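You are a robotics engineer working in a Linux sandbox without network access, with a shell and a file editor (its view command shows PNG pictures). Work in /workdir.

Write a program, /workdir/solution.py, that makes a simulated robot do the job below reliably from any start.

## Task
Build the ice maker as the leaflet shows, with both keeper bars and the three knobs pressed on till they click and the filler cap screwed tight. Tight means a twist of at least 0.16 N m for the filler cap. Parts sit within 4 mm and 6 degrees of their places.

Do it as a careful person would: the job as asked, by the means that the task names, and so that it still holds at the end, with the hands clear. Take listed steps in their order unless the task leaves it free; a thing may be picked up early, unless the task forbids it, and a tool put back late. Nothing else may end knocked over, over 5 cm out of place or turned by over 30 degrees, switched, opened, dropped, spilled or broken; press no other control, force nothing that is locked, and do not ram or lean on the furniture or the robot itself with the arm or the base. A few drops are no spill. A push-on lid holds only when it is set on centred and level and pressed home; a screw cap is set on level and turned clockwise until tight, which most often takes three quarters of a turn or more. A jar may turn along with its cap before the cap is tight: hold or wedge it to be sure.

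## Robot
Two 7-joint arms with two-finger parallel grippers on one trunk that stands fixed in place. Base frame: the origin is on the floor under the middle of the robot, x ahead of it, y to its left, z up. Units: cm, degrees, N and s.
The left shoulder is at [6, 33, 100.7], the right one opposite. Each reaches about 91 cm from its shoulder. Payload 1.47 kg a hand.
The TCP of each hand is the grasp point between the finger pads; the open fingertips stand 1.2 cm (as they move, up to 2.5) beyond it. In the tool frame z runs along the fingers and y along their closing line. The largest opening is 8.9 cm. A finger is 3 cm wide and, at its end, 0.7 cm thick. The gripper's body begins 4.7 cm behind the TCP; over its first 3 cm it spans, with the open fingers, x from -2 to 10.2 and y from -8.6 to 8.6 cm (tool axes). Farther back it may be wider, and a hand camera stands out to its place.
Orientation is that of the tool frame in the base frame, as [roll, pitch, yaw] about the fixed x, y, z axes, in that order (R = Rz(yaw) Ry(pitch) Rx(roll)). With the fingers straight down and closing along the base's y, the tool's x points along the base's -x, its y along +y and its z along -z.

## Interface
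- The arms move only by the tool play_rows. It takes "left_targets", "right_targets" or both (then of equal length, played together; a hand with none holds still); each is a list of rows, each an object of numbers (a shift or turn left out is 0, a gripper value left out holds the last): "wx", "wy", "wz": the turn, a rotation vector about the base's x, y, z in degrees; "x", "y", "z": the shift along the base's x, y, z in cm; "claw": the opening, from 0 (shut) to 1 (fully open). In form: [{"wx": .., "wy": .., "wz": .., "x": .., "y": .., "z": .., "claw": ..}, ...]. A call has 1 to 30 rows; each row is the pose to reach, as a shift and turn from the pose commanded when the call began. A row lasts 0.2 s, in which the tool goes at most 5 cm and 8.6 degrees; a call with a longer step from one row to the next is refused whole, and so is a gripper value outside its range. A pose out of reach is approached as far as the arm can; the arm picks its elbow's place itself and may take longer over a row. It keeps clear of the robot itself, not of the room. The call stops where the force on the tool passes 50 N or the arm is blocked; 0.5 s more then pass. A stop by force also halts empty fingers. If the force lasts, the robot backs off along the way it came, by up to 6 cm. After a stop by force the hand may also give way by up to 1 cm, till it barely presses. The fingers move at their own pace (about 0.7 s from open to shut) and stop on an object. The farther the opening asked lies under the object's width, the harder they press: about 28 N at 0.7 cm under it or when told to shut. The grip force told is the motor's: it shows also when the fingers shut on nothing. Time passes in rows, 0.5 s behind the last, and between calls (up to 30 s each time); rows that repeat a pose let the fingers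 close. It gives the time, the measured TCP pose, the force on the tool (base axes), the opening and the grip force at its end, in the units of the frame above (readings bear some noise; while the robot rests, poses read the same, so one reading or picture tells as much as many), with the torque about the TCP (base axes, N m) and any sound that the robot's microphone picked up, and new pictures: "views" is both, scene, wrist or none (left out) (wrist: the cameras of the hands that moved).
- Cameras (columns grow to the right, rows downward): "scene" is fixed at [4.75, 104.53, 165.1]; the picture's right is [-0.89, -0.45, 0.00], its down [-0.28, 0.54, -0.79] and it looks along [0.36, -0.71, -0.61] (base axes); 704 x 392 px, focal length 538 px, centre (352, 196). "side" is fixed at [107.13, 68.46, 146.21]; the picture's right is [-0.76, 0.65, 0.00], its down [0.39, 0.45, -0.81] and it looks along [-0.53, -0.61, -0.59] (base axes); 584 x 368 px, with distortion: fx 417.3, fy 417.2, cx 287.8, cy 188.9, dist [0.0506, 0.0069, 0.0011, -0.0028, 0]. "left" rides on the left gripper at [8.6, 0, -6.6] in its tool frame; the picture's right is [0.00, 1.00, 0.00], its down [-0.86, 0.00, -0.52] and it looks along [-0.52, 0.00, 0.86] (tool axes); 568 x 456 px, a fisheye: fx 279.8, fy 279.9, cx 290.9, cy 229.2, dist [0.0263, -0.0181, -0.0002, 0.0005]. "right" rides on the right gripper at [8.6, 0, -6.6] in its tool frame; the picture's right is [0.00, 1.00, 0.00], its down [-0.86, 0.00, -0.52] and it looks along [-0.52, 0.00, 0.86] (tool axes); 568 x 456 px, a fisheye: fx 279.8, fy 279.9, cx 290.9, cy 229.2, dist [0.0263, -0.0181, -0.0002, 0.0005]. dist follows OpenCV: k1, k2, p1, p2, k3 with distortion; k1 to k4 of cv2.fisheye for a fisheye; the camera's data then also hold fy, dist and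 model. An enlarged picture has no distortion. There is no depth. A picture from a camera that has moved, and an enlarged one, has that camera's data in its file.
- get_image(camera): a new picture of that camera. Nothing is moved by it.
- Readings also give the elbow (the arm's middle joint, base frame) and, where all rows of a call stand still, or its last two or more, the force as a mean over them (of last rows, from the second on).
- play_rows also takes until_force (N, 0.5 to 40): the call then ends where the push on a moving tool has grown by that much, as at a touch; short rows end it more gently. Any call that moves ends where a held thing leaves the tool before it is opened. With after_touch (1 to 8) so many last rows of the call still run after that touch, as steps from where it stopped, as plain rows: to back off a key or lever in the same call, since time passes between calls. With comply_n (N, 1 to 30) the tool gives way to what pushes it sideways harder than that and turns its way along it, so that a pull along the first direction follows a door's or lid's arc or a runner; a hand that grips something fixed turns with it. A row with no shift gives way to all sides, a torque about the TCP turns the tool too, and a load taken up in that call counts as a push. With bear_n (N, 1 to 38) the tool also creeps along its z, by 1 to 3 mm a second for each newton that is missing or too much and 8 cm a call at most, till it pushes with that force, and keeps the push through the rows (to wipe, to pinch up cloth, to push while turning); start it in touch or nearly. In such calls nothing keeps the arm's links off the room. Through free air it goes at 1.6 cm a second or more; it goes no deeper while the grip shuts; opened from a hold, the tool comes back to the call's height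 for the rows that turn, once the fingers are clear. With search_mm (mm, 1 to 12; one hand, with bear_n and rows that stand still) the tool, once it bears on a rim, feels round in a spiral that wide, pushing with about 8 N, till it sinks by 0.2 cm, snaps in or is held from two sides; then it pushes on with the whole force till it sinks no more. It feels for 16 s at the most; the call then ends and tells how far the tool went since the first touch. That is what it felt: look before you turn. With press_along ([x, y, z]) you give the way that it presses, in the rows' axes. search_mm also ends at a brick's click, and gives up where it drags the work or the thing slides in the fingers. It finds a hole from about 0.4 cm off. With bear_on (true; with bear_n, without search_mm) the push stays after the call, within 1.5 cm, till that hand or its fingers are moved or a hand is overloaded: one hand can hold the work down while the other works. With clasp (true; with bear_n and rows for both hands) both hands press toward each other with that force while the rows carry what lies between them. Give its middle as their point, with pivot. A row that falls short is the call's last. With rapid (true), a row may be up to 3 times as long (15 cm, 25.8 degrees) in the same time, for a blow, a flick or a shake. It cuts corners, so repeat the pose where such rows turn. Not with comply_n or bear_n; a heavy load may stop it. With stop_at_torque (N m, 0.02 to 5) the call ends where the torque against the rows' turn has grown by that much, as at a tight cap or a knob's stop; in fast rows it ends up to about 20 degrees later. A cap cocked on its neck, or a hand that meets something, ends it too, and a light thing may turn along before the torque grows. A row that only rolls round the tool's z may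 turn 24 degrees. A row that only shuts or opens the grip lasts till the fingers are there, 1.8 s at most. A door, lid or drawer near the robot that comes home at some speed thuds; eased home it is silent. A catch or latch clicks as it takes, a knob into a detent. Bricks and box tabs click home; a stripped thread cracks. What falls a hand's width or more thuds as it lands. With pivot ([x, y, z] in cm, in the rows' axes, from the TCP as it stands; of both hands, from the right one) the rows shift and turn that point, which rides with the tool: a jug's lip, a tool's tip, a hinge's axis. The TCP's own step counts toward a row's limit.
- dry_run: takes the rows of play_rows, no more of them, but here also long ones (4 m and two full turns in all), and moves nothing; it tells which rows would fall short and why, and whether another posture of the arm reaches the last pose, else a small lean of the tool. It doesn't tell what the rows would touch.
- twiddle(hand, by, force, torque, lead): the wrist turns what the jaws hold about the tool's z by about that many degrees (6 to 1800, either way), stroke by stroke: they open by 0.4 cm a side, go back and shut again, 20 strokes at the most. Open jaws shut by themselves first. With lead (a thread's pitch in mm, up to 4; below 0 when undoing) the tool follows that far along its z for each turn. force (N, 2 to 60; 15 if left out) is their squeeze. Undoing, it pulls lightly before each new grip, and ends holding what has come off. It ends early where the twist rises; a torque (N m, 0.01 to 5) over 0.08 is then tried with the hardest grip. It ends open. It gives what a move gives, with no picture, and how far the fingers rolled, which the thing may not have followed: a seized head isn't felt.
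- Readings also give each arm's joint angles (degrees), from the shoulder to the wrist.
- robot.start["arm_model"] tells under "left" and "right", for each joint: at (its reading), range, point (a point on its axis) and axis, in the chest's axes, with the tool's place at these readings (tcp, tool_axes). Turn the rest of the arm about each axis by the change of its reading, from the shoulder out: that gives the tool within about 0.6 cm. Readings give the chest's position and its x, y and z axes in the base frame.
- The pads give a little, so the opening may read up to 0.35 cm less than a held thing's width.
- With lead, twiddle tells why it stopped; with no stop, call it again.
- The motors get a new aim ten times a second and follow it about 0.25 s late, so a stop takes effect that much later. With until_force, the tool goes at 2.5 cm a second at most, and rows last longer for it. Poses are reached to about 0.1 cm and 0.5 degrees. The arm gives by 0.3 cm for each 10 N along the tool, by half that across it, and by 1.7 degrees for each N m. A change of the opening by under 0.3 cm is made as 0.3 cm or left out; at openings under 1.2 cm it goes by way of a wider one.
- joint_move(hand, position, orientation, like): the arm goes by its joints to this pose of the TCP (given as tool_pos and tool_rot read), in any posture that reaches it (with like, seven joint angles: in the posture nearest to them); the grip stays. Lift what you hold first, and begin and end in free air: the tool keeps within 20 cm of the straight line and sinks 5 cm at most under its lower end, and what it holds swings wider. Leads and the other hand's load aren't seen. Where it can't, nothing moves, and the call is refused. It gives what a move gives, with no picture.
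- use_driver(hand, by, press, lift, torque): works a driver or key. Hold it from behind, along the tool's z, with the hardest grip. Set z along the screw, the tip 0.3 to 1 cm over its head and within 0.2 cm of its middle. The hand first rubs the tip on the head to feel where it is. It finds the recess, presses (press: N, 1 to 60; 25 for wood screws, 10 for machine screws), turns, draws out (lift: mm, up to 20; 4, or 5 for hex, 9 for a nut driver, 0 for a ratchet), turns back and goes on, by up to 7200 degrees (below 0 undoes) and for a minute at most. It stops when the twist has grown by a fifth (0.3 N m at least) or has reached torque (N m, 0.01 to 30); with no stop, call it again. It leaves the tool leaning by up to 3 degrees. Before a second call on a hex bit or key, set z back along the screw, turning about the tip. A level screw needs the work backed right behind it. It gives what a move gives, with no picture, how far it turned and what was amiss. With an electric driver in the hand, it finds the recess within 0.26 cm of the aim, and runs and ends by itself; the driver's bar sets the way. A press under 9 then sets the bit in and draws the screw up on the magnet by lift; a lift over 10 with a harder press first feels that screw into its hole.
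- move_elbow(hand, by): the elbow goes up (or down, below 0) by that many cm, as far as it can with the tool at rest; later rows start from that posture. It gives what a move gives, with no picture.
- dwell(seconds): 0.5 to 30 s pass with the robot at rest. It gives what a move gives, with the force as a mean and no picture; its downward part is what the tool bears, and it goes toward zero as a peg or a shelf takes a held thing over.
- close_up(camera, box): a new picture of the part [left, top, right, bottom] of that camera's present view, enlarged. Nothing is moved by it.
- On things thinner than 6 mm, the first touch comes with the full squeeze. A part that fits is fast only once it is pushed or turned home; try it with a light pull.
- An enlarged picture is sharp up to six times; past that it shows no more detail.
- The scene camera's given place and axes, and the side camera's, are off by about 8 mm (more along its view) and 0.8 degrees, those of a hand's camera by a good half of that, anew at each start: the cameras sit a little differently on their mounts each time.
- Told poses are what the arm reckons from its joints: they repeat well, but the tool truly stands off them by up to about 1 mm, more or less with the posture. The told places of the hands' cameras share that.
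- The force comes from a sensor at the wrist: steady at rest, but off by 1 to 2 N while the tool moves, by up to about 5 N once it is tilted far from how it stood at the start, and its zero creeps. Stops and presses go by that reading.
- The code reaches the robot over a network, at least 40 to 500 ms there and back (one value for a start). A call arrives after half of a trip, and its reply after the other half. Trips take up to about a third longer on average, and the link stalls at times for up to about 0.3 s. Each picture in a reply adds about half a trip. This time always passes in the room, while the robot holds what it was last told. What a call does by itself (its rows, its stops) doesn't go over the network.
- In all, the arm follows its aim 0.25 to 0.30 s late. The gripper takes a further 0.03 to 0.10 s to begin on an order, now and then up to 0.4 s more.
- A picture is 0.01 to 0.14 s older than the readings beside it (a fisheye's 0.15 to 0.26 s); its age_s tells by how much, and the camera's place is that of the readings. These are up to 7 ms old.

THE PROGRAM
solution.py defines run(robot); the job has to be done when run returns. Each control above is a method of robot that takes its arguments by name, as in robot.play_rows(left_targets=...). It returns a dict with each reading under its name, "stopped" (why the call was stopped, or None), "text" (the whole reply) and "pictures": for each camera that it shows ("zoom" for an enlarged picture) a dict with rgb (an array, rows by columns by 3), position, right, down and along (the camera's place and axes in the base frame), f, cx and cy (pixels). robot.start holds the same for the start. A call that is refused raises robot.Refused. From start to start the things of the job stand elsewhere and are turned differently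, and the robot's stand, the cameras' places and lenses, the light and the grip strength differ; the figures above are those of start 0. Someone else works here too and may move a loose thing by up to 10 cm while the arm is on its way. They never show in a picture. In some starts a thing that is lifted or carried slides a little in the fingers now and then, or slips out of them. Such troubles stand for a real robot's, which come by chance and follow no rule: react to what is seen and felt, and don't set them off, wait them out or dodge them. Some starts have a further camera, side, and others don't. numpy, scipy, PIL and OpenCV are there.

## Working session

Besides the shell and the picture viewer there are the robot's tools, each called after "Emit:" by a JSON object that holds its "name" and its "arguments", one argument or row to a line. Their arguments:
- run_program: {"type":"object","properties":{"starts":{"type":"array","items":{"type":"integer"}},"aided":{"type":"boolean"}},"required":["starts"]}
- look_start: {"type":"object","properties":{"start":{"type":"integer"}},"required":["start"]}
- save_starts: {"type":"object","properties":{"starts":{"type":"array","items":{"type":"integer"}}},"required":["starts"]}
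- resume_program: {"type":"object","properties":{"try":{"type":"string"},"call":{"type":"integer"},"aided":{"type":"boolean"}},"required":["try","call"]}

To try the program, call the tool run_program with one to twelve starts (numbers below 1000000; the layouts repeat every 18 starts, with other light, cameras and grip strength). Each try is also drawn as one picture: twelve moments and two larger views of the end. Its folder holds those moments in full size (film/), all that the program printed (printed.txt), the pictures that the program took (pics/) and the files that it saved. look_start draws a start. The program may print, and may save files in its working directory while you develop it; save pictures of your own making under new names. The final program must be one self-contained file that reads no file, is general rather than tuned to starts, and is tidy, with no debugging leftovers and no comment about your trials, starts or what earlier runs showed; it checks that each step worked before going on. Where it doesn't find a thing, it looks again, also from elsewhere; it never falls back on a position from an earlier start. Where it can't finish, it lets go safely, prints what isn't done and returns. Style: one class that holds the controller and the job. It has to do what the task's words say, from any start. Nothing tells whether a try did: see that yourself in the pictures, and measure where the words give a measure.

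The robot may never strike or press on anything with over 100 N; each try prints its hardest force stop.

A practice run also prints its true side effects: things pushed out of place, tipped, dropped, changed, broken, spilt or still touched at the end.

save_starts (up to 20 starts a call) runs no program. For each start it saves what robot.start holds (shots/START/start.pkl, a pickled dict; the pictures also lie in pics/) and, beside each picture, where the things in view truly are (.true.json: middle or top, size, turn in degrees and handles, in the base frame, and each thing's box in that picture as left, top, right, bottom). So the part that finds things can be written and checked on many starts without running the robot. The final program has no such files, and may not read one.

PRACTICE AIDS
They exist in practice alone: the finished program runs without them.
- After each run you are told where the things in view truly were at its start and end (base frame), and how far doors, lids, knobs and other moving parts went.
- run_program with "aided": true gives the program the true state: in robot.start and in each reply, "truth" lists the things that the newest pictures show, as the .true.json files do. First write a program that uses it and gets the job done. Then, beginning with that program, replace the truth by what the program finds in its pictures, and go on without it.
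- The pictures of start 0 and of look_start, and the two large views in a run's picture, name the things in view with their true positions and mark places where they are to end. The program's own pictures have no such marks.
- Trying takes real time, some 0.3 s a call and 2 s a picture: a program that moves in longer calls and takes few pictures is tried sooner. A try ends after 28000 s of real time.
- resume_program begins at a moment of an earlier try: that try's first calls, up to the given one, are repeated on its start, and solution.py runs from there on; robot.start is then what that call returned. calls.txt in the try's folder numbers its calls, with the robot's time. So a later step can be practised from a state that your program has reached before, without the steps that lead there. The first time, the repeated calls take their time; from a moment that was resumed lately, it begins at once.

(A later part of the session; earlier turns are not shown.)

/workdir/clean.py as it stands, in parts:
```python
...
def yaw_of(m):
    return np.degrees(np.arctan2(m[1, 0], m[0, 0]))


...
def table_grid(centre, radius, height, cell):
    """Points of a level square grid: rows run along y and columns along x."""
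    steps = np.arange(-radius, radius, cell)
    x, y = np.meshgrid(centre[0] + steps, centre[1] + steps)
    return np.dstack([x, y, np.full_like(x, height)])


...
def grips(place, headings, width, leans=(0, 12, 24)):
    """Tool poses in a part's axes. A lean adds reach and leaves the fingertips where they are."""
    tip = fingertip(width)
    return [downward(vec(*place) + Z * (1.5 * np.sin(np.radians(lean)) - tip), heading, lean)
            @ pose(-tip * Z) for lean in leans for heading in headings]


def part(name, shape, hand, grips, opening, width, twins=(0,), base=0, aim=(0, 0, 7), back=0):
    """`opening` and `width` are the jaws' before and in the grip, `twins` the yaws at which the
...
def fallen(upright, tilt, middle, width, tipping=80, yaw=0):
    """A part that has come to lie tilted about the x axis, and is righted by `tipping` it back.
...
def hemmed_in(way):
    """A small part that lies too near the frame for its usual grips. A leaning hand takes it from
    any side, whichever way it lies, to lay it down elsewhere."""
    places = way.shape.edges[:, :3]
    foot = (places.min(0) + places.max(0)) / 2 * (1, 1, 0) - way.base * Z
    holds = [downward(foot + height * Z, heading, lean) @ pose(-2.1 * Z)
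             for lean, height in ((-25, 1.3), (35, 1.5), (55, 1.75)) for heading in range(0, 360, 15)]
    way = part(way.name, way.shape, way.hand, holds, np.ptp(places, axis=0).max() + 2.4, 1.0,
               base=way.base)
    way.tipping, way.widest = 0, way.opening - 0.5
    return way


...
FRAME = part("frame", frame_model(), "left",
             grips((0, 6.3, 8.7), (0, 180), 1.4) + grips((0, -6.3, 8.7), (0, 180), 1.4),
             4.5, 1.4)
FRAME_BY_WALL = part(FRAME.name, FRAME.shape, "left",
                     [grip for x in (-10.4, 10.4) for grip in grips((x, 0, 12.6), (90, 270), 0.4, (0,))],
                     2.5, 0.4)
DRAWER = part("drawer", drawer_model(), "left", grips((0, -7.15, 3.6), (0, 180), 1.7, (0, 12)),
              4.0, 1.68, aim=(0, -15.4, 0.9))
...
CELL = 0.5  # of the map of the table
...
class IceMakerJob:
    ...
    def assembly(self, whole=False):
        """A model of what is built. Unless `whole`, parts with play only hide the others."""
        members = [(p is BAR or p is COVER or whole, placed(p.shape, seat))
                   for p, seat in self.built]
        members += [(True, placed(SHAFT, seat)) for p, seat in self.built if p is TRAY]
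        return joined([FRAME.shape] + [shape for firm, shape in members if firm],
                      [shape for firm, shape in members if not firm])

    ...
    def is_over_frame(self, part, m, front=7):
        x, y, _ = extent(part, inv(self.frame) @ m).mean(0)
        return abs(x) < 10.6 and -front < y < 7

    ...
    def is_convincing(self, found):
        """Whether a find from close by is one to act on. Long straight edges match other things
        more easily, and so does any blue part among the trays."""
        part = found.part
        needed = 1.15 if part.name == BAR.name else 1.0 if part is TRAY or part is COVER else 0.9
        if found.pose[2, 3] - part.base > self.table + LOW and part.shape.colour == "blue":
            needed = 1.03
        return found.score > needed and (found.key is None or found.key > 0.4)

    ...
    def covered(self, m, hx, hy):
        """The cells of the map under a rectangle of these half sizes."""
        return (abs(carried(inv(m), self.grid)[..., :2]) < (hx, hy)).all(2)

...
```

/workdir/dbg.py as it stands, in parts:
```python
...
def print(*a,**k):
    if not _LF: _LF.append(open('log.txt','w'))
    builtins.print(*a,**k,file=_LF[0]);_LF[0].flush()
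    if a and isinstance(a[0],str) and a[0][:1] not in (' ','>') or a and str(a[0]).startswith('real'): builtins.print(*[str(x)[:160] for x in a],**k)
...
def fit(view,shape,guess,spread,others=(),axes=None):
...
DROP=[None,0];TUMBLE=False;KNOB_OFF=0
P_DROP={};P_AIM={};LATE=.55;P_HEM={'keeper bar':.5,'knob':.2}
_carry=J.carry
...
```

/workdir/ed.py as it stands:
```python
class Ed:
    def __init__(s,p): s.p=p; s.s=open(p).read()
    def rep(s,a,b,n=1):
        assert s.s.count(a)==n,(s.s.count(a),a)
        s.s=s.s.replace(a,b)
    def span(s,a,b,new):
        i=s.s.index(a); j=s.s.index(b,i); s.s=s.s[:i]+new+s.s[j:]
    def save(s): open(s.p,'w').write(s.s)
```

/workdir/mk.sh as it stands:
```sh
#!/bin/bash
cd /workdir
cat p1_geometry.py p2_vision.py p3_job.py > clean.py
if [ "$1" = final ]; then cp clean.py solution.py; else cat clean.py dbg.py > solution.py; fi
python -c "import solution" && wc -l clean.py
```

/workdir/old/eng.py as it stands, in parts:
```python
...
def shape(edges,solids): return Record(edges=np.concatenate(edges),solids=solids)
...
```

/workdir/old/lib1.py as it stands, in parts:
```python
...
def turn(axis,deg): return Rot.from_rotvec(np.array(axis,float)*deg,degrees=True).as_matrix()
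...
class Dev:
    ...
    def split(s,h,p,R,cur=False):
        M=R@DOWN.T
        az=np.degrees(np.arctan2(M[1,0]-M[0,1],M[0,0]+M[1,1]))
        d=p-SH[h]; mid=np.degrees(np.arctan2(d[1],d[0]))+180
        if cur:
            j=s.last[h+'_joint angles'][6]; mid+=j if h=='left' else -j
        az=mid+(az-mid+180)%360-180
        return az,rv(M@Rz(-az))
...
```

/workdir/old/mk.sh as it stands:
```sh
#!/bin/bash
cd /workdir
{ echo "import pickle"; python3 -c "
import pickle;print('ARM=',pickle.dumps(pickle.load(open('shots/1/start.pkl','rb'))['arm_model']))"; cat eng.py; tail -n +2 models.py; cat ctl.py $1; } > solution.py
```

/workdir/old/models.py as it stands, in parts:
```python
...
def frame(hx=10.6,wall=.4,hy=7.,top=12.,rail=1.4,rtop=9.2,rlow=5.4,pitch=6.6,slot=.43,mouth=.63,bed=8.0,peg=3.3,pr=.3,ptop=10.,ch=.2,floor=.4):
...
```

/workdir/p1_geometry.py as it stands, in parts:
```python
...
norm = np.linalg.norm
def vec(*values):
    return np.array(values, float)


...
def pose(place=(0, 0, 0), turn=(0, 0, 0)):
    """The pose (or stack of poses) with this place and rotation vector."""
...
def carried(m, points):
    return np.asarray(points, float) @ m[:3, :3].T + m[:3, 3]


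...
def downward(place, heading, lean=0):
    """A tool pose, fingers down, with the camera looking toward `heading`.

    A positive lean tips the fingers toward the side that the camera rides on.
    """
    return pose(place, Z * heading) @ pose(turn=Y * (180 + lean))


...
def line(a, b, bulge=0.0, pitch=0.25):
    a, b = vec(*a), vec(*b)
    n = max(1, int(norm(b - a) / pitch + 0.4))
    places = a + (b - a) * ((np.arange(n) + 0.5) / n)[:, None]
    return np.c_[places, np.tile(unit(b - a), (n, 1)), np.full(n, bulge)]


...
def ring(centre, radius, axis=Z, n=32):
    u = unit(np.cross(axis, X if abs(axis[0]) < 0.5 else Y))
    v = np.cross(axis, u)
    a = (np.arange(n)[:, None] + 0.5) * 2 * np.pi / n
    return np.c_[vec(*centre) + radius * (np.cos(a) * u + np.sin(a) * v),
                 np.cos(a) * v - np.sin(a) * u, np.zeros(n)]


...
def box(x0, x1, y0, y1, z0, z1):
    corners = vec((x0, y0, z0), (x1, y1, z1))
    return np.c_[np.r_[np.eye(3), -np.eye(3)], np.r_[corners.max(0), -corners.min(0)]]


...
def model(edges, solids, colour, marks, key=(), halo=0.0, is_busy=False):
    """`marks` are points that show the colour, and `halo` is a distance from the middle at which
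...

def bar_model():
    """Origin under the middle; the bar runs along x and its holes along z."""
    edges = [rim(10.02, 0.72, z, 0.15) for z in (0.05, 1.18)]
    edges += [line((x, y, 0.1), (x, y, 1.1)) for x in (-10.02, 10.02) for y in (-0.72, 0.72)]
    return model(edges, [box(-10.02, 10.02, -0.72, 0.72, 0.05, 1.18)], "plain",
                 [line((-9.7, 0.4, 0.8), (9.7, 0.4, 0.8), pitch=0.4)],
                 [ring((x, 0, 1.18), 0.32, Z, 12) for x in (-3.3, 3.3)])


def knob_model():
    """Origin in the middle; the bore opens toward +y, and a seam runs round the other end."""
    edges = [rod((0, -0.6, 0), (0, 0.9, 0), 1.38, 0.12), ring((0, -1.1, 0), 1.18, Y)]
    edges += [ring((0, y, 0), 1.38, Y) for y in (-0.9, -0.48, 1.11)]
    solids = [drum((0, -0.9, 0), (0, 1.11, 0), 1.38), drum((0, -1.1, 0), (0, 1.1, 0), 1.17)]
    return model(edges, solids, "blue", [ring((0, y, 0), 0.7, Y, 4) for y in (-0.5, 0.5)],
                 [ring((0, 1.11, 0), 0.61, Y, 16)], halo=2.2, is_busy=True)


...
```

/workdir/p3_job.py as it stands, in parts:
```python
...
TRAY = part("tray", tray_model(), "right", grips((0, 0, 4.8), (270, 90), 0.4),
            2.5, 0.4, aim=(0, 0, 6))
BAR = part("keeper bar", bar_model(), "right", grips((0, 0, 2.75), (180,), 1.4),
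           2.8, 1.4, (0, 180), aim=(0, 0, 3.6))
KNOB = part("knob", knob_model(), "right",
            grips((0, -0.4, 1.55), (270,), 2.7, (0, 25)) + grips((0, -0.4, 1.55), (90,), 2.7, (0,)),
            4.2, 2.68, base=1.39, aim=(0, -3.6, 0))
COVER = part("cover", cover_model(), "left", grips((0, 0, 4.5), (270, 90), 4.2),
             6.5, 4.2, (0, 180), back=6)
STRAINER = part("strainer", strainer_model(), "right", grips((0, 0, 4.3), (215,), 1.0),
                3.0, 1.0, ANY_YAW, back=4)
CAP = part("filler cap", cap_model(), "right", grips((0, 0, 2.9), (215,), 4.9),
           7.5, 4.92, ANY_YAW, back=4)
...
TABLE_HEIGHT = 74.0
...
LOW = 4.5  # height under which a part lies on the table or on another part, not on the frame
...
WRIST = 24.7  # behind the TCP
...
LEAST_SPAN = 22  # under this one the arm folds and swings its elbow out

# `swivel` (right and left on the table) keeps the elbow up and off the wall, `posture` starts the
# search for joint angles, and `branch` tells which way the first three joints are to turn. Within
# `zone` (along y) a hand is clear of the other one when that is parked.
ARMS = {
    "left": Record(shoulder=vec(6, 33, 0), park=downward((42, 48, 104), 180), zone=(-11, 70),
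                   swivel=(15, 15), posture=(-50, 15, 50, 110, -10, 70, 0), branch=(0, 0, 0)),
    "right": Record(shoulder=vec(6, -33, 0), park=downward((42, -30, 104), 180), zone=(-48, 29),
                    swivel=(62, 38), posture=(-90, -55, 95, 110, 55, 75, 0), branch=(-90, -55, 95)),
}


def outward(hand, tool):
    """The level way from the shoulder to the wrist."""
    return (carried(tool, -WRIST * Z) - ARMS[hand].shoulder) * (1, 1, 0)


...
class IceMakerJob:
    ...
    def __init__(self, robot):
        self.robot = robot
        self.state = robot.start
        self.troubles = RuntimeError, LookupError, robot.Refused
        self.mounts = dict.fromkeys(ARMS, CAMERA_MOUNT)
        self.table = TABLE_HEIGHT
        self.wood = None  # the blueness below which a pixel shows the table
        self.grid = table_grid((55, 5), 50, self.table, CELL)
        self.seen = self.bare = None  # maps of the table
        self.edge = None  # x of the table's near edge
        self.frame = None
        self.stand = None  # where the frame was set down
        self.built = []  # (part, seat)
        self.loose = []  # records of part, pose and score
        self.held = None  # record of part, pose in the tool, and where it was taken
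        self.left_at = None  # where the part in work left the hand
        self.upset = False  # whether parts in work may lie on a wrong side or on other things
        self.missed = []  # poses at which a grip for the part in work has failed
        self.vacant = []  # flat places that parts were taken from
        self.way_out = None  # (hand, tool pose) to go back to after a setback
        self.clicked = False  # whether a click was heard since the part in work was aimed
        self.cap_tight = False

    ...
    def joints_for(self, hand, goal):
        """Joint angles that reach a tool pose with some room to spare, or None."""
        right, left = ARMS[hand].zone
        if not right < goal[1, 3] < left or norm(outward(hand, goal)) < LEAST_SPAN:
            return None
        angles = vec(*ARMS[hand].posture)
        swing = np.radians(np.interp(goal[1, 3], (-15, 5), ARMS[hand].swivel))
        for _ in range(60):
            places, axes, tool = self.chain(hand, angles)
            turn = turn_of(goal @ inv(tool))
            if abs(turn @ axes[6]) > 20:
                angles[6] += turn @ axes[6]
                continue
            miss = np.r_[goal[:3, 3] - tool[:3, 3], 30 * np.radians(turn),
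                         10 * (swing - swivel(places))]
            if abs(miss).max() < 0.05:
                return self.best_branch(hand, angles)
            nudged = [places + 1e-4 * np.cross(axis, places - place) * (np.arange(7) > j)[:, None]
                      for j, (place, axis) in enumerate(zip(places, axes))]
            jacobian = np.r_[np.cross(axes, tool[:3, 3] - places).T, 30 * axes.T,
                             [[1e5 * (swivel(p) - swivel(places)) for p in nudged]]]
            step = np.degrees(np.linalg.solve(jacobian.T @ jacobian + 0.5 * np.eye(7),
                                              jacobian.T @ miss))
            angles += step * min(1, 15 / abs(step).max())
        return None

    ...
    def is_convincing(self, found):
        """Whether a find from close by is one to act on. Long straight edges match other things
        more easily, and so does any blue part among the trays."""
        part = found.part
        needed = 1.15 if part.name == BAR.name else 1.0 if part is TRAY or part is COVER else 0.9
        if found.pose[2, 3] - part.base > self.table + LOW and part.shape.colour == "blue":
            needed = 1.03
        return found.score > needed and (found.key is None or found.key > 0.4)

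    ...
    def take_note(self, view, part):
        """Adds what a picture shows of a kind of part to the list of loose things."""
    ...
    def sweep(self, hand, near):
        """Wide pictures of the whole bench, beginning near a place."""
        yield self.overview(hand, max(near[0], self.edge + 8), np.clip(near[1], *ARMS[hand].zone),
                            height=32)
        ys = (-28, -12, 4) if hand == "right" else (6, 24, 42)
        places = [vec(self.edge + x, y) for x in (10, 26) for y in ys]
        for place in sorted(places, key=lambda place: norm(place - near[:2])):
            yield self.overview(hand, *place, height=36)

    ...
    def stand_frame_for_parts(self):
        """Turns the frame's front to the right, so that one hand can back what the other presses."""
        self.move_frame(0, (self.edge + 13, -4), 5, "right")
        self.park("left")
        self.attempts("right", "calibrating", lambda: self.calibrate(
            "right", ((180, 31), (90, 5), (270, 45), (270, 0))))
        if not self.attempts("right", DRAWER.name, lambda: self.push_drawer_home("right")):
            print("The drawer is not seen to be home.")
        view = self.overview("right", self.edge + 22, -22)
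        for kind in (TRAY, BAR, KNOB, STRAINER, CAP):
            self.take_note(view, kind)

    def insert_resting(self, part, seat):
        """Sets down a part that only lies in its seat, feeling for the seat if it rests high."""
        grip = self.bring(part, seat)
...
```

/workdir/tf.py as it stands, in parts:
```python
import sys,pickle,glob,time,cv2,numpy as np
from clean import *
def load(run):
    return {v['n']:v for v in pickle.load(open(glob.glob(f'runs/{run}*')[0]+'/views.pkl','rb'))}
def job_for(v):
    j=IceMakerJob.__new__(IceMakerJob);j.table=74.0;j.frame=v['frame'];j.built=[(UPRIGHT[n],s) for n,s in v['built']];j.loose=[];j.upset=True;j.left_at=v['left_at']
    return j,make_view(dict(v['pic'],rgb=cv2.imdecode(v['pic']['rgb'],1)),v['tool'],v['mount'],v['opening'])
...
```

```bash
cd /workdir && cat m2.py; cat > e1.py <<'E'
from ed import Ed
e=Ed('p1_geometry.py')
e.span('def bar_model','def knob_model','''def bar_model():
    """Origin under the middle; the bar runs along x and its holes along z."""
    edges = [line((-9.87, y, z), (9.87, y, z)) for y in (-0.72, 0.72) for z in (-0.01, 1.21)]
    key = [ring((x, 0, 1.21), 0.32, Z, 12) for x in (-3.3, 3.3)]
    for x in (-10.02, 10.02):
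        key += [line((x, y, 0.1), (x, y, 1.1), pitch=0.1) for y in (-0.72, 0.72)]
        key += [line((x, -0.6, z), (x, 0.6, z), pitch=0.1) for z in (-0.01, 1.21)]
    return model(edges, [box(-10.02, 10.02, -0.72, 0.72, -0.01, 1.21)], "plain",
                 [line((-9.7, 0.4, 0.8), (9.7, 0.4, 0.8), pitch=0.4)], key)


''')
e.save()
e=Ed('p3_job.py')
e.span('# `swivel` (right','def outward','''# `swivel` (right and left on the table) keeps the elbow up and off the wall, `posture` starts the
# search for joint angles, and `branch` tells which way the first three joints are to turn.
ARMS = {
    "left": Record(shoulder=vec(6, 33, 0), park=downward((42, 48, 104), 180), swivel=(15, 15),
                   posture=(-50, 15, 50, 110, -10, 70, 0), branch=(0, 0, 0)),
    "right": Record(shoulder=vec(6, -33, 0), park=downward((42, -30, 104), 180), swivel=(62, 38),
                    posture=(-90, -55, 95, 110, 55, 75, 0), branch=(-90, -55, 95)),
}
ZONES = {"left": (-11, 70), "right": (-41, 29)}  # along y, clear of the wall and the parked hand


''')
e.rep('''        self.table = TABLE_HEIGHT
''','''        self.zones = dict(ZONES)
        self.table = TABLE_HEIGHT
''')
e.span('''        right, left = ARMS[hand].zone''','''        angles = vec(*ARMS[hand].posture)''','''        right, left = self.zones[hand]
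        if (not all(right < y < left for y in carried(goal, [0 * Z, -WRIST * Z])[:, 1])
                or norm(outward(hand, goal)) < LEAST_SPAN):
            return None
''')
e.rep('np.clip(near[1], *ARMS[hand].zone)','np.clip(near[1], *self.zones[hand])')
e.rep('''        for kind in (TRAY, BAR, KNOB, STRAINER, CAP):
            self.take_note(view, kind)
''','''        for kind in (TRAY, BAR, KNOB, STRAINER, CAP):
            self.take_note(view, kind)
        right, left = ZONES["right"]
        self.zones["right"] = min([right] + [thing.pose[1, 3] - 12 for thing in self.loose]), left
''')
e.save()
E
PYTHONPATH=/workdir python e1.py && ./mk.sh
```

```text
from tf import *
for run in sys.argv[1:]:
  V=load(run);L=open(glob.glob(f'runs/{run}*')[0]+'/log.txt').read().split('\n')
  import re
  ns=[int(re.search(r'spot#(\d+)',l)[1]) for l in L if 'spot#' in l]
  ns=[n for n in ns if V[n]['left_at'] is not None and V[n]['wide'] and sum(p=='tray' for p,_ in V[n]['built'])==3 and sum(p=='keeper bar' for p,_ in V[n]['built'])<2]
  if '111' in run: ns=[33,39,45,52,55,58,61,64]
  for n in ns:
    j,view=job_for(V[n]);j.missed=[];j.take_note(view,BAR)
    print(run,n,'TRUTH',[(t['centre'],t['yaw'],t['tilt']) for t in V[n]['truth'] if t['name'].endswith('bar')],'frame',np.round(j.frame[:2,3],1))
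    for t in j.loose: print('     ',t.part is BAR,np.round(t.pose[:3,3],1),round(yaw_of(t.pose)),'a%.2f t%.2f s%.2f'%(t.agreement,t.tint,t.score),flush=True)
1917 clean.py
```

```bash
cd /workdir && cat > m2.py <<'E'
from tf import *
import re
for run in sys.argv[1:]:
  V=load(run);d=glob.glob(f'runs/{run}*')[0];L=open(d+'/log.txt').read().split('\n')
  ns=sorted({int(re.search(r'spot#(\d+)',l)[1]) for l in L if 'spot#' in l})
  ns=[n for n in ns if V[n]['left_at'] is not None and V[n]['wide'] and sum(p=='tray' for p,_ in V[n]['built'])==3 and sum(p=='keeper bar' for p,_ in V[n]['built'])<2]
  for n in ns[:8:2]+ns[9::5][:2]:
    j,view=job_for(V[n]);j.missed=[];j.edge=float([l for l in L if l.startswith('  edge')][0].split()[1]);j.grid=table_grid((55,5),50,74,CELL)
    j.bare=(cv2.imread(d+'/map.png',0)[::-1,::-1].T>150);j.take_note(view,BAR)
    print(run,n,'TRUTH',[(t['centre'],t['yaw'],t['tilt']) for t in V[n]['truth'] if t['name'].endswith('bar')],'frame',np.round(j.frame[:2,3],1))
    for t in j.loose: print('     ','up  ' if t.part is BAR else 'side',np.round(t.pose[:3,3],1),round(yaw_of(t.pose)),'a%.2f t%.2f k%s s%.2f'%(t.agreement,t.tint,t.key and round(t.key,2),t.score),flush=True)
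E
(python m2.py 028_start122 028_start118 > m_a.txt 2>&1 & python m2.py 028_start114 028_start125 > m_b.txt 2>&1; wait; cat m_a.txt m_b.txt | cut -c1-200)
```

```text
028_start122 46 TRUTH [([44.5, -2.2, 74.7], -178.0, 90), ([45.3, -17.6, 75.4], -90.0, 0)] frame [43.1 10.1]
      side [44.4 -2.2 74.7] 2 a1.00 t1.00 k1.0 s1.37
      side [ 45.2 -12.7  79.1] -90 a0.85 t1.00 k1.0 s1.08
      side [29.3  3.4 75.7] -90 a0.80 t1.00 k0.61 s1.07
028_start122 52 TRUTH [([44.5, -2.2, 74.7], -178.0, 90), ([45.3, -17.6, 75.4], -90.0, 0)] frame [43.  10.5]
      side [44.4 -2.2 74.7] -178 a1.00 t1.00 k1.0 s1.37
      side [ 45.2 -13.   79. ] -90 a0.87 t1.00 k1.0 s1.18
      side [30.4  3.2 77.9] -90 a0.84 t1.00 k0.81 s1.13
028_start122 145 TRUTH [([62.3, -8.4, 75.4], -150.0, 0), ([41.5, 22.5, 83.8], -178.0, 0)] frame [42.  15.5]
      up   [62.4 -8.4 74.8] 30 a0.99 t1.00 k0.96 s1.36
      side [75.3  0.4 75.5] 92 a0.86 t0.89 k1.0 s1.19
028_start118 38 TRUTH [([56.1, 16.4, 83.8], -180.0, 0), ([55.4, 1.1, 74.6], -176.0, 180)] frame [56.  10.2]
      up   [55.3  1.2 74. ] 4 a0.96 t1.00 k0.95 s1.31
      side [43.8 -8.4 75.3] -94 a0.84 t1.00 k0.67 s1.14
028_start118 44 TRUTH [([55.1, 24.5, 83.8], 180.0, 0), ([55.4, 1.1, 74.6], -176.0, 180)] frame [55.  18.3]
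      up   [55.3  1.2 74. ] 4 a0.96 t1.00 k0.94 s1.32
      side [44.  -7.3 75.9] -92 a0.80 t1.00 k0.68 s1.11
028_start114 32 TRUTH [([53.0, -1.4, 74.6], -170.0, 180), ([52.5, -18.7, 75.4], -87.0, 0)] frame [51.9  9.2]
      up   [53.  -1.4 74. ] 10 a0.98 t1.00 k0.9 s1.34
      side [40.2 -8.4 78.4] -92 a0.71 t1.00 k0.24 s0.97
      up   [42.2  4.7 83.2] 89 a0.58 t1.00 k0.54 s0.89
028_start114 56 TRUTH [([50.0, 22.4, 83.8], 179.0, 180), ([48.8, 5.1, 74.6], 174.0, 0)] frame [49.9 16.1]
      up   [48.7  5.1 74. ] 174 a0.99 t1.00 k0.9 s1.35
      side [45.5  9.5 84.6] -2 a0.76 t0.97 k0.71 s1.00
028_start114 62 TRUTH [([50.1, 23.3, 83.8], -179.0, 180), ([48.8, 5.1, 74.6], 174.0, 0)] frame [50.1 17. ]
      up   [48.7  5.2 74. ] 174 a0.99 t1.00 k0.92 s1.35
      side [41.9  5.9 78.1] -6 a0.77 t1.00 k0.69 s1.10
028_start114 68 TRUTH [([50.1, 23.7, 83.8], -179.0, 180), ([48.8, 5.1, 74.6], 174.0, 0)] frame [50.2 17.4]
      up   [48.7  5.1 74. ] 174 a0.99 t1.00 k0.92 s1.34
      side [39.3  0.3 77.7] -90 a0.77 t1.00 k0.68 s1.00
028_start114 81 TRUTH [([50.1, 23.7, 83.8], -179.0, 180), ([48.8, 5.1, 74.6], 174.0, 0)] frame [50.2 17.4]
      up   [48.7  5.1 74. ] 174 a0.99 t1.00 k0.92 s1.34
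      side [42.1  5.7 77. ] -6 a0.73 t1.00 k0.74 s0.99
028_start114 101 TRUTH [([50.1, 23.7, 83.8], -179.0, 180), ([48.8, 5.1, 74.6], 174.0, 0)] frame [50.3 17.4]
      up   [48.7  5.1 74. ] 174 a0.98 t1.00 k0.88 s1.33
      side [39.6 -1.9 78.4] -94 a0.76 t0.99 k0.74 s1.07
028_start125 31 TRUTH [([53.5, -4.0, 74.7], -180.0, 90), ([52.4, -23.0, 75.4], -90.0, 0)] frame [52.   3.9]
      side [53.5 -4.  74.7] 0 a0.96 t1.00 k0.75 s1.30
      up   [ 52.4 -23.   74.8] 90 a0.94 t1.00 k0.75 s1.28
      side [42.2 -3.  85.7] 1 a0.79 t0.98 k1.0 s1.13
028_start125 37 TRUTH [([53.5, -4.0, 74.7], -180.0, 90), ([52.4, -23.0, 75.4], -90.0, 0)] frame [52.  13.9]
      side [53.5 -4.  74.7] -180 a1.00 t1.00 k1.0 s1.36
      up   [ 52.4 -23.   74.8] 90 a0.97 t1.00 k0.88 s1.32
      side [52.   6.3 74.7] 177 a0.81 t1.00 k0.62 s1.10
028_start125 43 TRUTH [([53.5, -4.0, 74.7], -180.0, 90), ([52.4, -23.0, 75.4], -90.0, 0)] frame [52.  13.9]
      side [53.4 -4.  74.7] -180 a1.00 t1.00 k1.0 s1.36
      up   [ 52.4 -23.   74.8] 90 a0.95 t1.00 k0.77 s1.28
      up   [ 52.4 -19.   74.8] 90 a0.75 t1.00 k0.52 s1.08
```

```bash
cd /workdir && grep -n "DROP\|MADE ROOM\|^[a-z]\|limit at\|> examine\|> tip_over\|fit#.*bar\|until_force.*stopped" runs/028_start114/log.txt | awk -F: '$1>400' | cut -c1-190 | head -50
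```

```text
403:    REJECTED    fit#41 keeper barSide at [51.49, 21.96, 87.39] [-2.0, -15.9, 178.4] moved [1.38, 0.96, 0.63] [2.7, 2.7, 1.9] a0.88 n259 t0.96 k1.0 s1.16
406:    REJECTED    fit#42 keeper barSide at [49.72, 21.36, 86.74] [-0.1, -31.9, 176.3] moved [-0.39, 0.35, -0.03] [13.1, 3.7, 2.4] a0.98 n218 t1.00 k1.0 s1.23
411:> examine keeper bar [46.6, 18.7, 81.6, -91] [49.7, 9.8, 86.7, -1]
415:    REJECTED    fit#44 keeper barSide at [46.57, 18.43, 81.59] [4.4, 6.7, -90.1] moved [-0.07, -0.23, -0.02] [7.2, 1.4, 0.7] a0.73 n176 t0.74 k1.0 s1.01
418:    REJECTED    fit#45 keeper barSide at [46.53, 17.5, 82.88] [14.3, -1.2, -88.3] moved [-0.12, -1.16, 1.27] [8.3, -9.9, 2.2] a0.66 n216 t0.78 k0.3 s0.88
419:> examine keeper bar [38.7, 0.4, 75.1, 90] [49.7, 9.8, 86.7, -1]
424:    fit#46 keeper barSide at [38.41, -0.12, 74.24] [8.5, 4.0, 89.6] moved [-0.33, -0.55, -0.91] [2.2, -6.9, -0.4] a0.73 n260 t1.00 k0.88 s1.09
427:    REJECTED    fit#47 keeper barSide at [39.24, 0.56, 75.58] [-4.9, -9.8, 89.9] moved [0.5, 0.13, 0.44] [2.6, -24.2, -0.2] a0.77 n252 t0.09 k0.56 s0.81
433:> examine keeper bar [53.4, -5.0, 75.0, -176] [49.7, 9.8, 86.7, -1]
437:    fit#49 keeper barSide at [53.61, -5.12, 74.64] [0.0, -0.3, -176.8] moved [0.17, -0.11, -0.37] [5.2, 2.2, -0.2] a0.74 n267 t1.00 k1.0 s1.10
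440:    REJECTED    fit#50 keeper barSide at [53.72, -5.42, 74.83] [-2.3, 3.8, -176.5] moved [0.28, -0.41, -0.18] [7.7, 3.8, 0.0] a0.43 n249 t0.90 kNone s0.68
441:> examine keeper bar [64.6, -3.8, 77.6, -177] [49.7, 9.8, 86.7, -1]
446:    fit#51 keeper barSide at [64.78, -4.31, 77.65] [-0.0, 0.1, -176.8] moved [0.14, -0.5, 0.1] [6.2, 0.8, -0.1] a0.68 n268 t1.00 k0.72 s1.02
449:    REJECTED    fit#52 keeper barSide at [64.52, -3.97, 77.24] [1.3, 18.0, -176.1] moved [-0.12, -0.16, -0.32] [17.9, 0.3, -0.1] a0.65 n260 t0.03 k0.0 s0.61
455:> examine keeper bar [52.5, -18.6, 74.7, 93] [49.7, 9.8, 86.7, -1]
459:    fit#54 keeper bar at [52.54, -18.73, 74.72] [0.1, 0.1, 93.1] moved [0.01, -0.13, -0.0] [-0.0, 0.1, -0.1] a1.00 n275 t1.00 k1.0 s1.36
464:  DROP hemmed [-1.0, -10.87, 13.95]
468:keeper bar: it slipped out (emulated)
482:> examine keeper bar [48.7, 5.1, 73.9, 174] [49.8, 9.8, 86.7, -1]
485:    fit#57 keeper bar at [48.66, 5.16, 73.92] [0.0, 0.0, -6.1] moved [-0.03, 0.01, -0.0] [0.1, 0.0, -0.1] a1.00 n277 t1.00 k1.0 s1.36
487:   c304 play_ r [48.72, 5.14, 84.98] [-179.8, -0.2, -6.2] F[0.5, -0.4, 0.2] T[0.06, 0.1, 0.03] w2.76 q[-90, -44, 119, 98, 42, 63, 21] e[-10, 120] t718 {'until_force': 5} ["stopped in row
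488:keeper bar: the fingers met something
503:> examine keeper bar [48.7, 5.1, 73.9, 174] [49.9, 10.3, 86.7, 0]
506:    fit#60 keeper bar at [48.7, 5.15, 73.93] [0.1, 0.0, -6.0] moved [0.03, 0.03, 0.0] [0.1, 0.0, 0.0] a1.00 n277 t1.00 k1.0 s1.36
508:   c318 play_ r [48.72, 5.11, 81.16] [-180.0, -0.1, -6.0] F[0.0, -1.2, 0.8] T[0.11, 0.05, 0.01] w2.76 q[-92, -46, 123, 100, 44, 59, 20] e[-9, 118] t766 {'until_force': 5} ["stopped in ro
509:keeper bar: the fingers met something
524:> examine keeper bar [48.7, 5.2, 73.9, 174] [50.2, 10.7, 86.7, 1]
527:    fit#63 keeper bar at [48.66, 5.22, 73.93] [0.0, 0.0, -6.0] moved [-0.05, 0.05, 0.0] [0.1, 0.0, 0.0] a1.00 n277 t1.00 k1.0 s1.36
529:   c332 play_ r [48.62, 5.19, 80.91] [-179.8, 0.0, -6.1] F[-0.7, -1.5, 1.3] T[0.1, -0.01, 0.03] w2.76 q[-92, -46, 123, 100, 45, 58, 20] e[-9, 118] t819 {'until_force': 5} ["stopped in ro
530:keeper bar: the fingers met something
545:> examine keeper bar [42.2, 5.8, 73.9, 174] [50.4, 11.2, 86.7, 1]
550:    fit#66 keeper bar at [42.12, 5.81, 73.92] [0.0, -0.0, -6.1] moved [-0.12, -0.03, -0.0] [0.1, 0.0, -0.0] a0.78 n276 t1.00 k0.67 s1.12
553:    fit#67 keeper bar at [42.12, 5.84, 73.92] [-0.0, 0.0, -6.1] moved [-0.12, 0.0, -0.01] [-0.0, 0.0, 0.0] a0.71 n274 t1.00 k0.58 s1.04
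559:> examine keeper bar [46.9, 20.1, 84.6, -89] [50.4, 11.2, 86.7, 1]
566:> examine keeper bar [44.5, -15.7, 77.3, -86] [50.4, 11.2, 86.7, 1]
571:    fit#71 keeper barSide at [44.46, -15.47, 77.92] [-5.8, 5.6, -86.7] moved [-0.03, 0.2, 0.59] [4.8, -1.9, -1.2] a0.85 n256 t1.00 k1.0 s1.19
575:keeper bar: the grip missed
590:> examine keeper bar [42.2, 5.8, 73.9, 174] [50.4, 11.1, 86.7, 1]
595:    fit#74 keeper bar at [42.13, 5.87, 73.92] [0.1, 0.0, -6.0] moved [-0.1, 0.04, -0.0] [0.1, 0.0, 0.0] a0.76 n277 t1.00 k0.62 s1.10
598:    fit#75 keeper bar at [42.14, 5.82, 73.92] [-0.0, 0.0, -6.1] moved [-0.09, -0.01, -0.01] [0.0, 0.0, -0.0] a0.69 n274 t1.00 k0.54 s1.02
604:> examine keeper bar [38.9, 11.2, 76.0, 94] [50.4, 11.1, 86.7, 1]
611:> examine keeper bar [46.8, 19.8, 83.9, -88] [50.4, 11.1, 86.7, 1]
623:> examine keeper bar [42.3, 5.8, 73.9, 174] [50.4, 11.1, 86.7, 1]
627:    fit#82 keeper bar at [42.13, 5.81, 73.92] [0.1, 0.0, -6.1] moved [-0.12, 0.0, 0.0] [0.1, -0.0, 0.0] a0.77 n277 t1.00 k0.67 s1.11
630:    fit#83 keeper bar at [42.17, 5.86, 73.92] [-0.0, -0.0, -6.1] moved [-0.08, 0.06, -0.0] [-0.0, 0.0, 0.0] a0.70 n274 t1.00 k0.58 s1.04
631:> examine keeper bar [38.7, -4.6, 75.2, 90] [50.4, 11.1, 86.7, 1]
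636:    fit#84 keeper barSide at [38.5, -4.75, 74.86] [6.1, 3.9, 90.0] moved [-0.22, -0.14, -0.32] [0.3, -8.4, 0.1] a0.75 n269 t1.00 k1.0 s1.12
644:> examine keeper bar [44.5, -15.8, 77.6, -86] [50.4, 11.1, 86.7, 1]
648:    fit#87 keeper barSide at [44.53, -16.15, 78.09] [-6.0, 5.1, -86.7] moved [-0.01, -0.39, 0.46] [3.1, -2.0, -0.3] a0.84 n268 t1.00 k1.0 s1.19
652:keeper bar: the grip missed
```

```bash
cd /workdir && sed -i 's/needed = 1.15 if part.name == BAR.name/needed = 1.2 if part.name == BAR.name/' p3_job.py && awk 'length>100 {print FILENAME":"FNR": "$0}' p1_geometry.py p2_vision.py p3_job.py; python -m pyflakes clean.py 2>&1 | head
```

```text
p3_job.py:53:              for lean, height in ((-25, 1.3), (35, 1.5), (55, 1.75)) for heading in range(0, 360, 15)]
p3_job.py:65:                      [grip for x in (-10.4, 10.4) for grip in grips((x, 0, 12.6), (90, 270), 0.4, (0,))],
p3_job.py:88:           fallen(TRAY, 81, (1.2, 0, 1.1), 2.15, 35, 90), fallen(TRAY, 81, (-1.2, 0, 1.1), 2.15, 35, -90),
p3_job.py:469:         return (self.is_over_frame(found.part, found.pose, 9.8) and (not is_bar or found.tint > 0.94)
p3_job.py:544:         return fit(view, self.assembly(), guess, (spread, spread, 0.04, 0.1, 0.1, 4 * spread), others)
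p3_job.py:618:         outside, inside = (cv2.distanceTransform(cells, cv2.DIST_L2, 3) for cells in (free, 1 - free))
p3_job.py:678:         self.bare |= ~self.seen & self.covered(self.frame, 18, 14) | self.covered(self.frame, 11.6, 8)
p3_job.py:1129:         """Turns the frame's front to the right, so that one hand can back what the other presses."""
python3.13: No module named pyflakes
```

```bash
cd /workdir && cat > e1.py <<'E'
from ed import Ed
e=Ed('p3_job.py')
e.rep('''    holds = [downward(foot + height * Z, heading, lean) @ pose(-2.1 * Z)
             for lean, height in ((-25, 1.3), (35, 1.5), (55, 1.75)) for heading in range(0, 360, 15)]
''','''    holds = [downward(foot + height * Z, heading, lean) @ pose(-2.1 * Z)
             for lean, height in ((-25, 1.3), (35, 1.5), (55, 1.75))
             for heading in range(0, 360, 15)]
''')
e.span('FRAME_BY_WALL = ','DRAWER = part(','''FRAME_BY_WALL = part(FRAME.name, FRAME.shape, "left",
                     grips((-10.4, 0, 12.6), (90, 270), 0.4, (0,))
                     + grips((10.4, 0, 12.6), (90, 270), 0.4, (0,)), 2.5, 0.4)
''')
e.rep('''          fallen(TRAY, 81, (1.2, 0, 1.1), 2.15, 35, 90), fallen(TRAY, 81, (-1.2, 0, 1.1), 2.15, 35, -90),
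''','''          fallen(TRAY, 81, (1.2, 0, 1.1), 2.15, 35, 90),
          fallen(TRAY, 81, (-1.2, 0, 1.1), 2.15, 35, -90),
''')
e.rep('''        return (self.is_over_frame(found.part, found.pose, 9.8) and (not is_bar or found.tint > 0.94)
''','''        return (self.is_over_frame(found.part, found.pose, 9.8)
                and (not is_bar or found.tint > 0.94)
''')
e.rep('''        return fit(view, self.assembly(), guess, (spread, spread, 0.04, 0.1, 0.1, 4 * spread), others)
''','''        spreads = spread, spread, 0.04, 0.1, 0.1, 4 * spread
        return fit(view, self.assembly(), guess, spreads, others)
''')
e.rep('''        outside, inside = (cv2.distanceTransform(cells, cv2.DIST_L2, 3) for cells in (free, 1 - free))
''','''        outside, inside = (cv2.distanceTransform(m, cv2.DIST_L2, 3) for m in (free, 1 - free))
''')
e.rep('''        self.bare |= ~self.seen & self.covered(self.frame, 18, 14) | self.covered(self.frame, 11.6, 8)
''','''        self.bare |= self.covered(self.frame, 11.6, 8)
        self.bare |= self.covered(self.frame, 18, 14) & ~self.seen
''')
e.rep('''so that one hand can back what the other presses."""''','''so one hand can back what the other presses."""''')
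e.save()
E
PYTHONPATH=/workdir python e1.py && sed -i "s/P_HEM={'keeper bar':.5,'knob':.2}/P_HEM={}/" dbg.py && ./mk.sh && awk 'length>100' clean.py; (python mock.py 40 55 > m_a.txt 2>&1 & python mock.py 55 70 > m_b.txt 2>&1; wait; cat m_a.txt m_b.txt | cut -c1-220 | grep -v "ok  [0-9]"; cat m_a.txt m_b.txt | wc -l)
```

```text
1922 clean.py
40 edge 40 F(59,12,152) ['keeper bar: it is not to be seen', 'Stopped: keeper bar has failed too often', 'Not done: keeper bar, knob, cover, strainer, filler cap, screwing the cap tight']  9s
41 edge 44 F(69,4,-80) ['keeper bar: it is not to be seen', 'Stopped: keeper bar has failed too often', 'Not done: keeper bar, knob, cover, strainer, filler cap, screwing the cap tight']  8s
42 edge 41 F(66,3,171) ['keeper bar: it is not to be seen', 'Stopped: keeper bar has failed too often', 'Not done: keeper bar, knob, cover, strainer, filler cap, screwing the cap tight']  9s
43 edge 39 F(64,6,-29) ['keeper bar: it is not to be seen', 'Stopped: keeper bar has failed too often', 'Not done: keeper bar, knob, cover, strainer, filler cap, screwing the cap tight']  9s
44 edge 30 F(58,4,129) ['keeper bar: it is not to be seen', 'Stopped: keeper bar has failed too often', 'Not done: keeper bar, knob, cover, strainer, filler cap, screwing the cap tight']  8s
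45 edge 37 F(64,10,101) ['keeper bar: it is not to be seen', 'Stopped: keeper bar has failed too often', 'Not done: keeper bar, knob, cover, strainer, filler cap, screwing the cap tight']  9s
46 edge 43 F(67,9,0) ['keeper bar: it is not to be seen', 'Stopped: keeper bar has failed too often', 'Not done: keeper bar, knob, cover, strainer, filler cap, screwing the cap tight']  14s
47 edge 40 F(63,7,77) ['keeper bar: it is not to be seen', 'Stopped: keeper bar has failed too often', 'Not done: keeper bar, knob, cover, strainer, filler cap, screwing the cap tight']  9s
48 edge 34 F(58,10,98) ['keeper bar: it is not to be seen', 'Stopped: keeper bar has failed too often', 'Not done: keeper bar, knob, cover, strainer, filler cap, screwing the cap tight']  10s
49 edge 34 F(58,12,-175) ['keeper bar: it is not to be seen', 'Stopped: keeper bar has failed too often', 'Not done: keeper bar, knob, cover, strainer, filler cap, screwing the cap tight']  9s
50 edge 41 F(69,6,53) ['keeper bar: it is not to be seen', 'Stopped: keeper bar has failed too often', 'Not done: keeper bar, knob, cover, strainer, filler cap, screwing the cap tight']  8s
51 edge 44 F(71,5,-32) ['keeper bar: it is not to be seen', 'Stopped: keeper bar has failed too often', 'Not done: keeper bar, knob, cover, strainer, filler cap, screwing the cap tight']  9s
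52 edge 38 F(56,10,169) ['keeper bar: it is not to be seen', 'Stopped: keeper bar has failed too often', 'Not done: keeper bar, knob, cover, strainer, filler cap, screwing the cap tight']  8s
53 edge 28 F(56,4,60) ['keeper bar: it is not to be seen', 'Stopped: keeper bar has failed too often', 'Not done: keeper bar, knob, cover, strainer, filler cap, screwing the cap tight']  9s
54 edge 32 F(51,10,175) ['keeper bar: it is not to be seen', 'Stopped: keeper bar has failed too often', 'Not done: keeper bar, knob, cover, strainer, filler cap, screwing the cap tight'] ['carry frame: frame hits cover'
55 edge 42 F(65,7,37) ['keeper bar: it is not to be seen', 'Stopped: keeper bar has failed too often', 'Not done: keeper bar, knob, cover, strainer, filler cap, screwing the cap tight']  9s
56 edge 40 F(65,10,-95) ['keeper bar: it is not to be seen', 'Stopped: keeper bar has failed too often', 'Not done: keeper bar, knob, cover, strainer, filler cap, screwing the cap tight']  8s
57 edge 39 F(61,8,-124) ['keeper bar: it is not to be seen', 'Stopped: keeper bar has failed too often', 'Not done: keeper bar, knob, cover, strainer, filler cap, screwing the cap tight']  8s
58 edge 33 F(54,4,10) ['keeper bar: it is not to be seen', 'Stopped: keeper bar has failed too often', 'Not done: keeper bar, knob, cover, strainer, filler cap, screwing the cap tight']  9s
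59 edge 38 F(59,5,-122) ['keeper bar: it is not to be seen', 'Stopped: keeper bar has failed too often', 'Not done: keeper bar, knob, cover, strainer, filler cap, screwing the cap tight']  9s
60 edge 33 F(53,5,62) ['keeper bar: it is not to be seen', 'Stopped: keeper bar has failed too often', 'Not done: keeper bar, knob, cover, strainer, filler cap, screwing the cap tight']  8s
61 edge 34 F(59,9,179) ['keeper bar: it is not to be seen', 'Stopped: keeper bar has failed too often', 'Not done: keeper bar, knob, cover, strainer, filler cap, screwing the cap tight']  10s
62 edge 38 F(59,12,153) ['keeper bar: it is not to be seen', 'Stopped: keeper bar has failed too often', 'Not done: keeper bar, knob, cover, strainer, filler cap, screwing the cap tight']  8s
63 edge 37 F(60,5,-118) ['keeper bar: it is not to be seen', 'Stopped: keeper bar has failed too often', 'Not done: keeper bar, knob, cover, strainer, filler cap, screwing the cap tight']  9s
64 edge 44 F(69,3,166) ['keeper bar: it is not to be seen', 'Stopped: keeper bar has failed too often', 'Not done: keeper bar, knob, cover, strainer, filler cap, screwing the cap tight']  9s
65 edge 29 F(47,7,-171) ['keeper bar: it is not to be seen', 'Stopped: keeper bar has failed too often', 'Not done: keeper bar, knob, cover, strainer, filler cap, screwing the cap tight']  9s
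66 edge 43 F(70,10,-175) ['keeper bar: it is not to be seen', 'Stopped: keeper bar has failed too often', 'Not done: keeper bar, knob, cover, strainer, filler cap, screwing the cap tight'] ['push: short right q[-131, -61
67 edge 35 F(56,11,-25) ['keeper bar: it is not to be seen', 'Stopped: keeper bar has failed too often', 'Not done: keeper bar, knob, cover, strainer, filler cap, screwing the cap tight']  9s
68 edge 36 F(55,10,40) ['keeper bar: it is not to be seen', 'Stopped: keeper bar has failed too often', 'Not done: keeper bar, knob, cover, strainer, filler cap, screwing the cap tight']  9s
69 edge 38 F(63,9,114) ['keeper bar: it is not to be seen', 'Stopped: keeper bar has failed too often', 'Not done: keeper bar, knob, cover, strainer, filler cap, screwing the cap tight']  8s
30
```

```bash
cd /workdir && cat > e1.py <<'E'
from ed import Ed
e=Ed('p3_job.py')
e.span('''        needed = 1.2 if part.name''','''        return found.score > needed''','''        if part.name == BAR.name:
            needed = 1.1 if part is BAR else 1.2
        elif part.shape.colour == "blue" and found.pose[2, 3] - part.base > self.table + LOW:
            needed = 1.03
        else:
            needed = 1.0 if part is TRAY or part is COVER else 0.9
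''')
e.save()
E
PYTHONPATH=/workdir python e1.py && ./mk.sh && (python mock.py 40 55 > m_a.txt 2>&1 & python mock.py 55 70 > m_b.txt 2>&1; wait; cat m_a.txt m_b.txt | cut -c1-220 | grep -v "ok  [0-9]"; cat m_a.txt m_b.txt | wc -l)
```

```text
1925 clean.py
54 edge 32 F(51,10,175) ok ['carry frame: frame hits cover'] 9s
66 edge 43 F(70,10,-175) ok ['push: short right q[-131, -61, 155, 21, 22, 100, -50] at [54.1 13.4 98. ]'] 9s
68 edge 36 F(55,10,40) ok ['grasp: HEMMED knob [ -6.8 -16.2   2.2] yaw -105', 'knob: hand under table', 'letgo: short right q[-167, -73, 134, 32, 40, 108, -10] at [ 67.5 -31.8  82. ]', 'overview: short right q[-172, -71,
30
```

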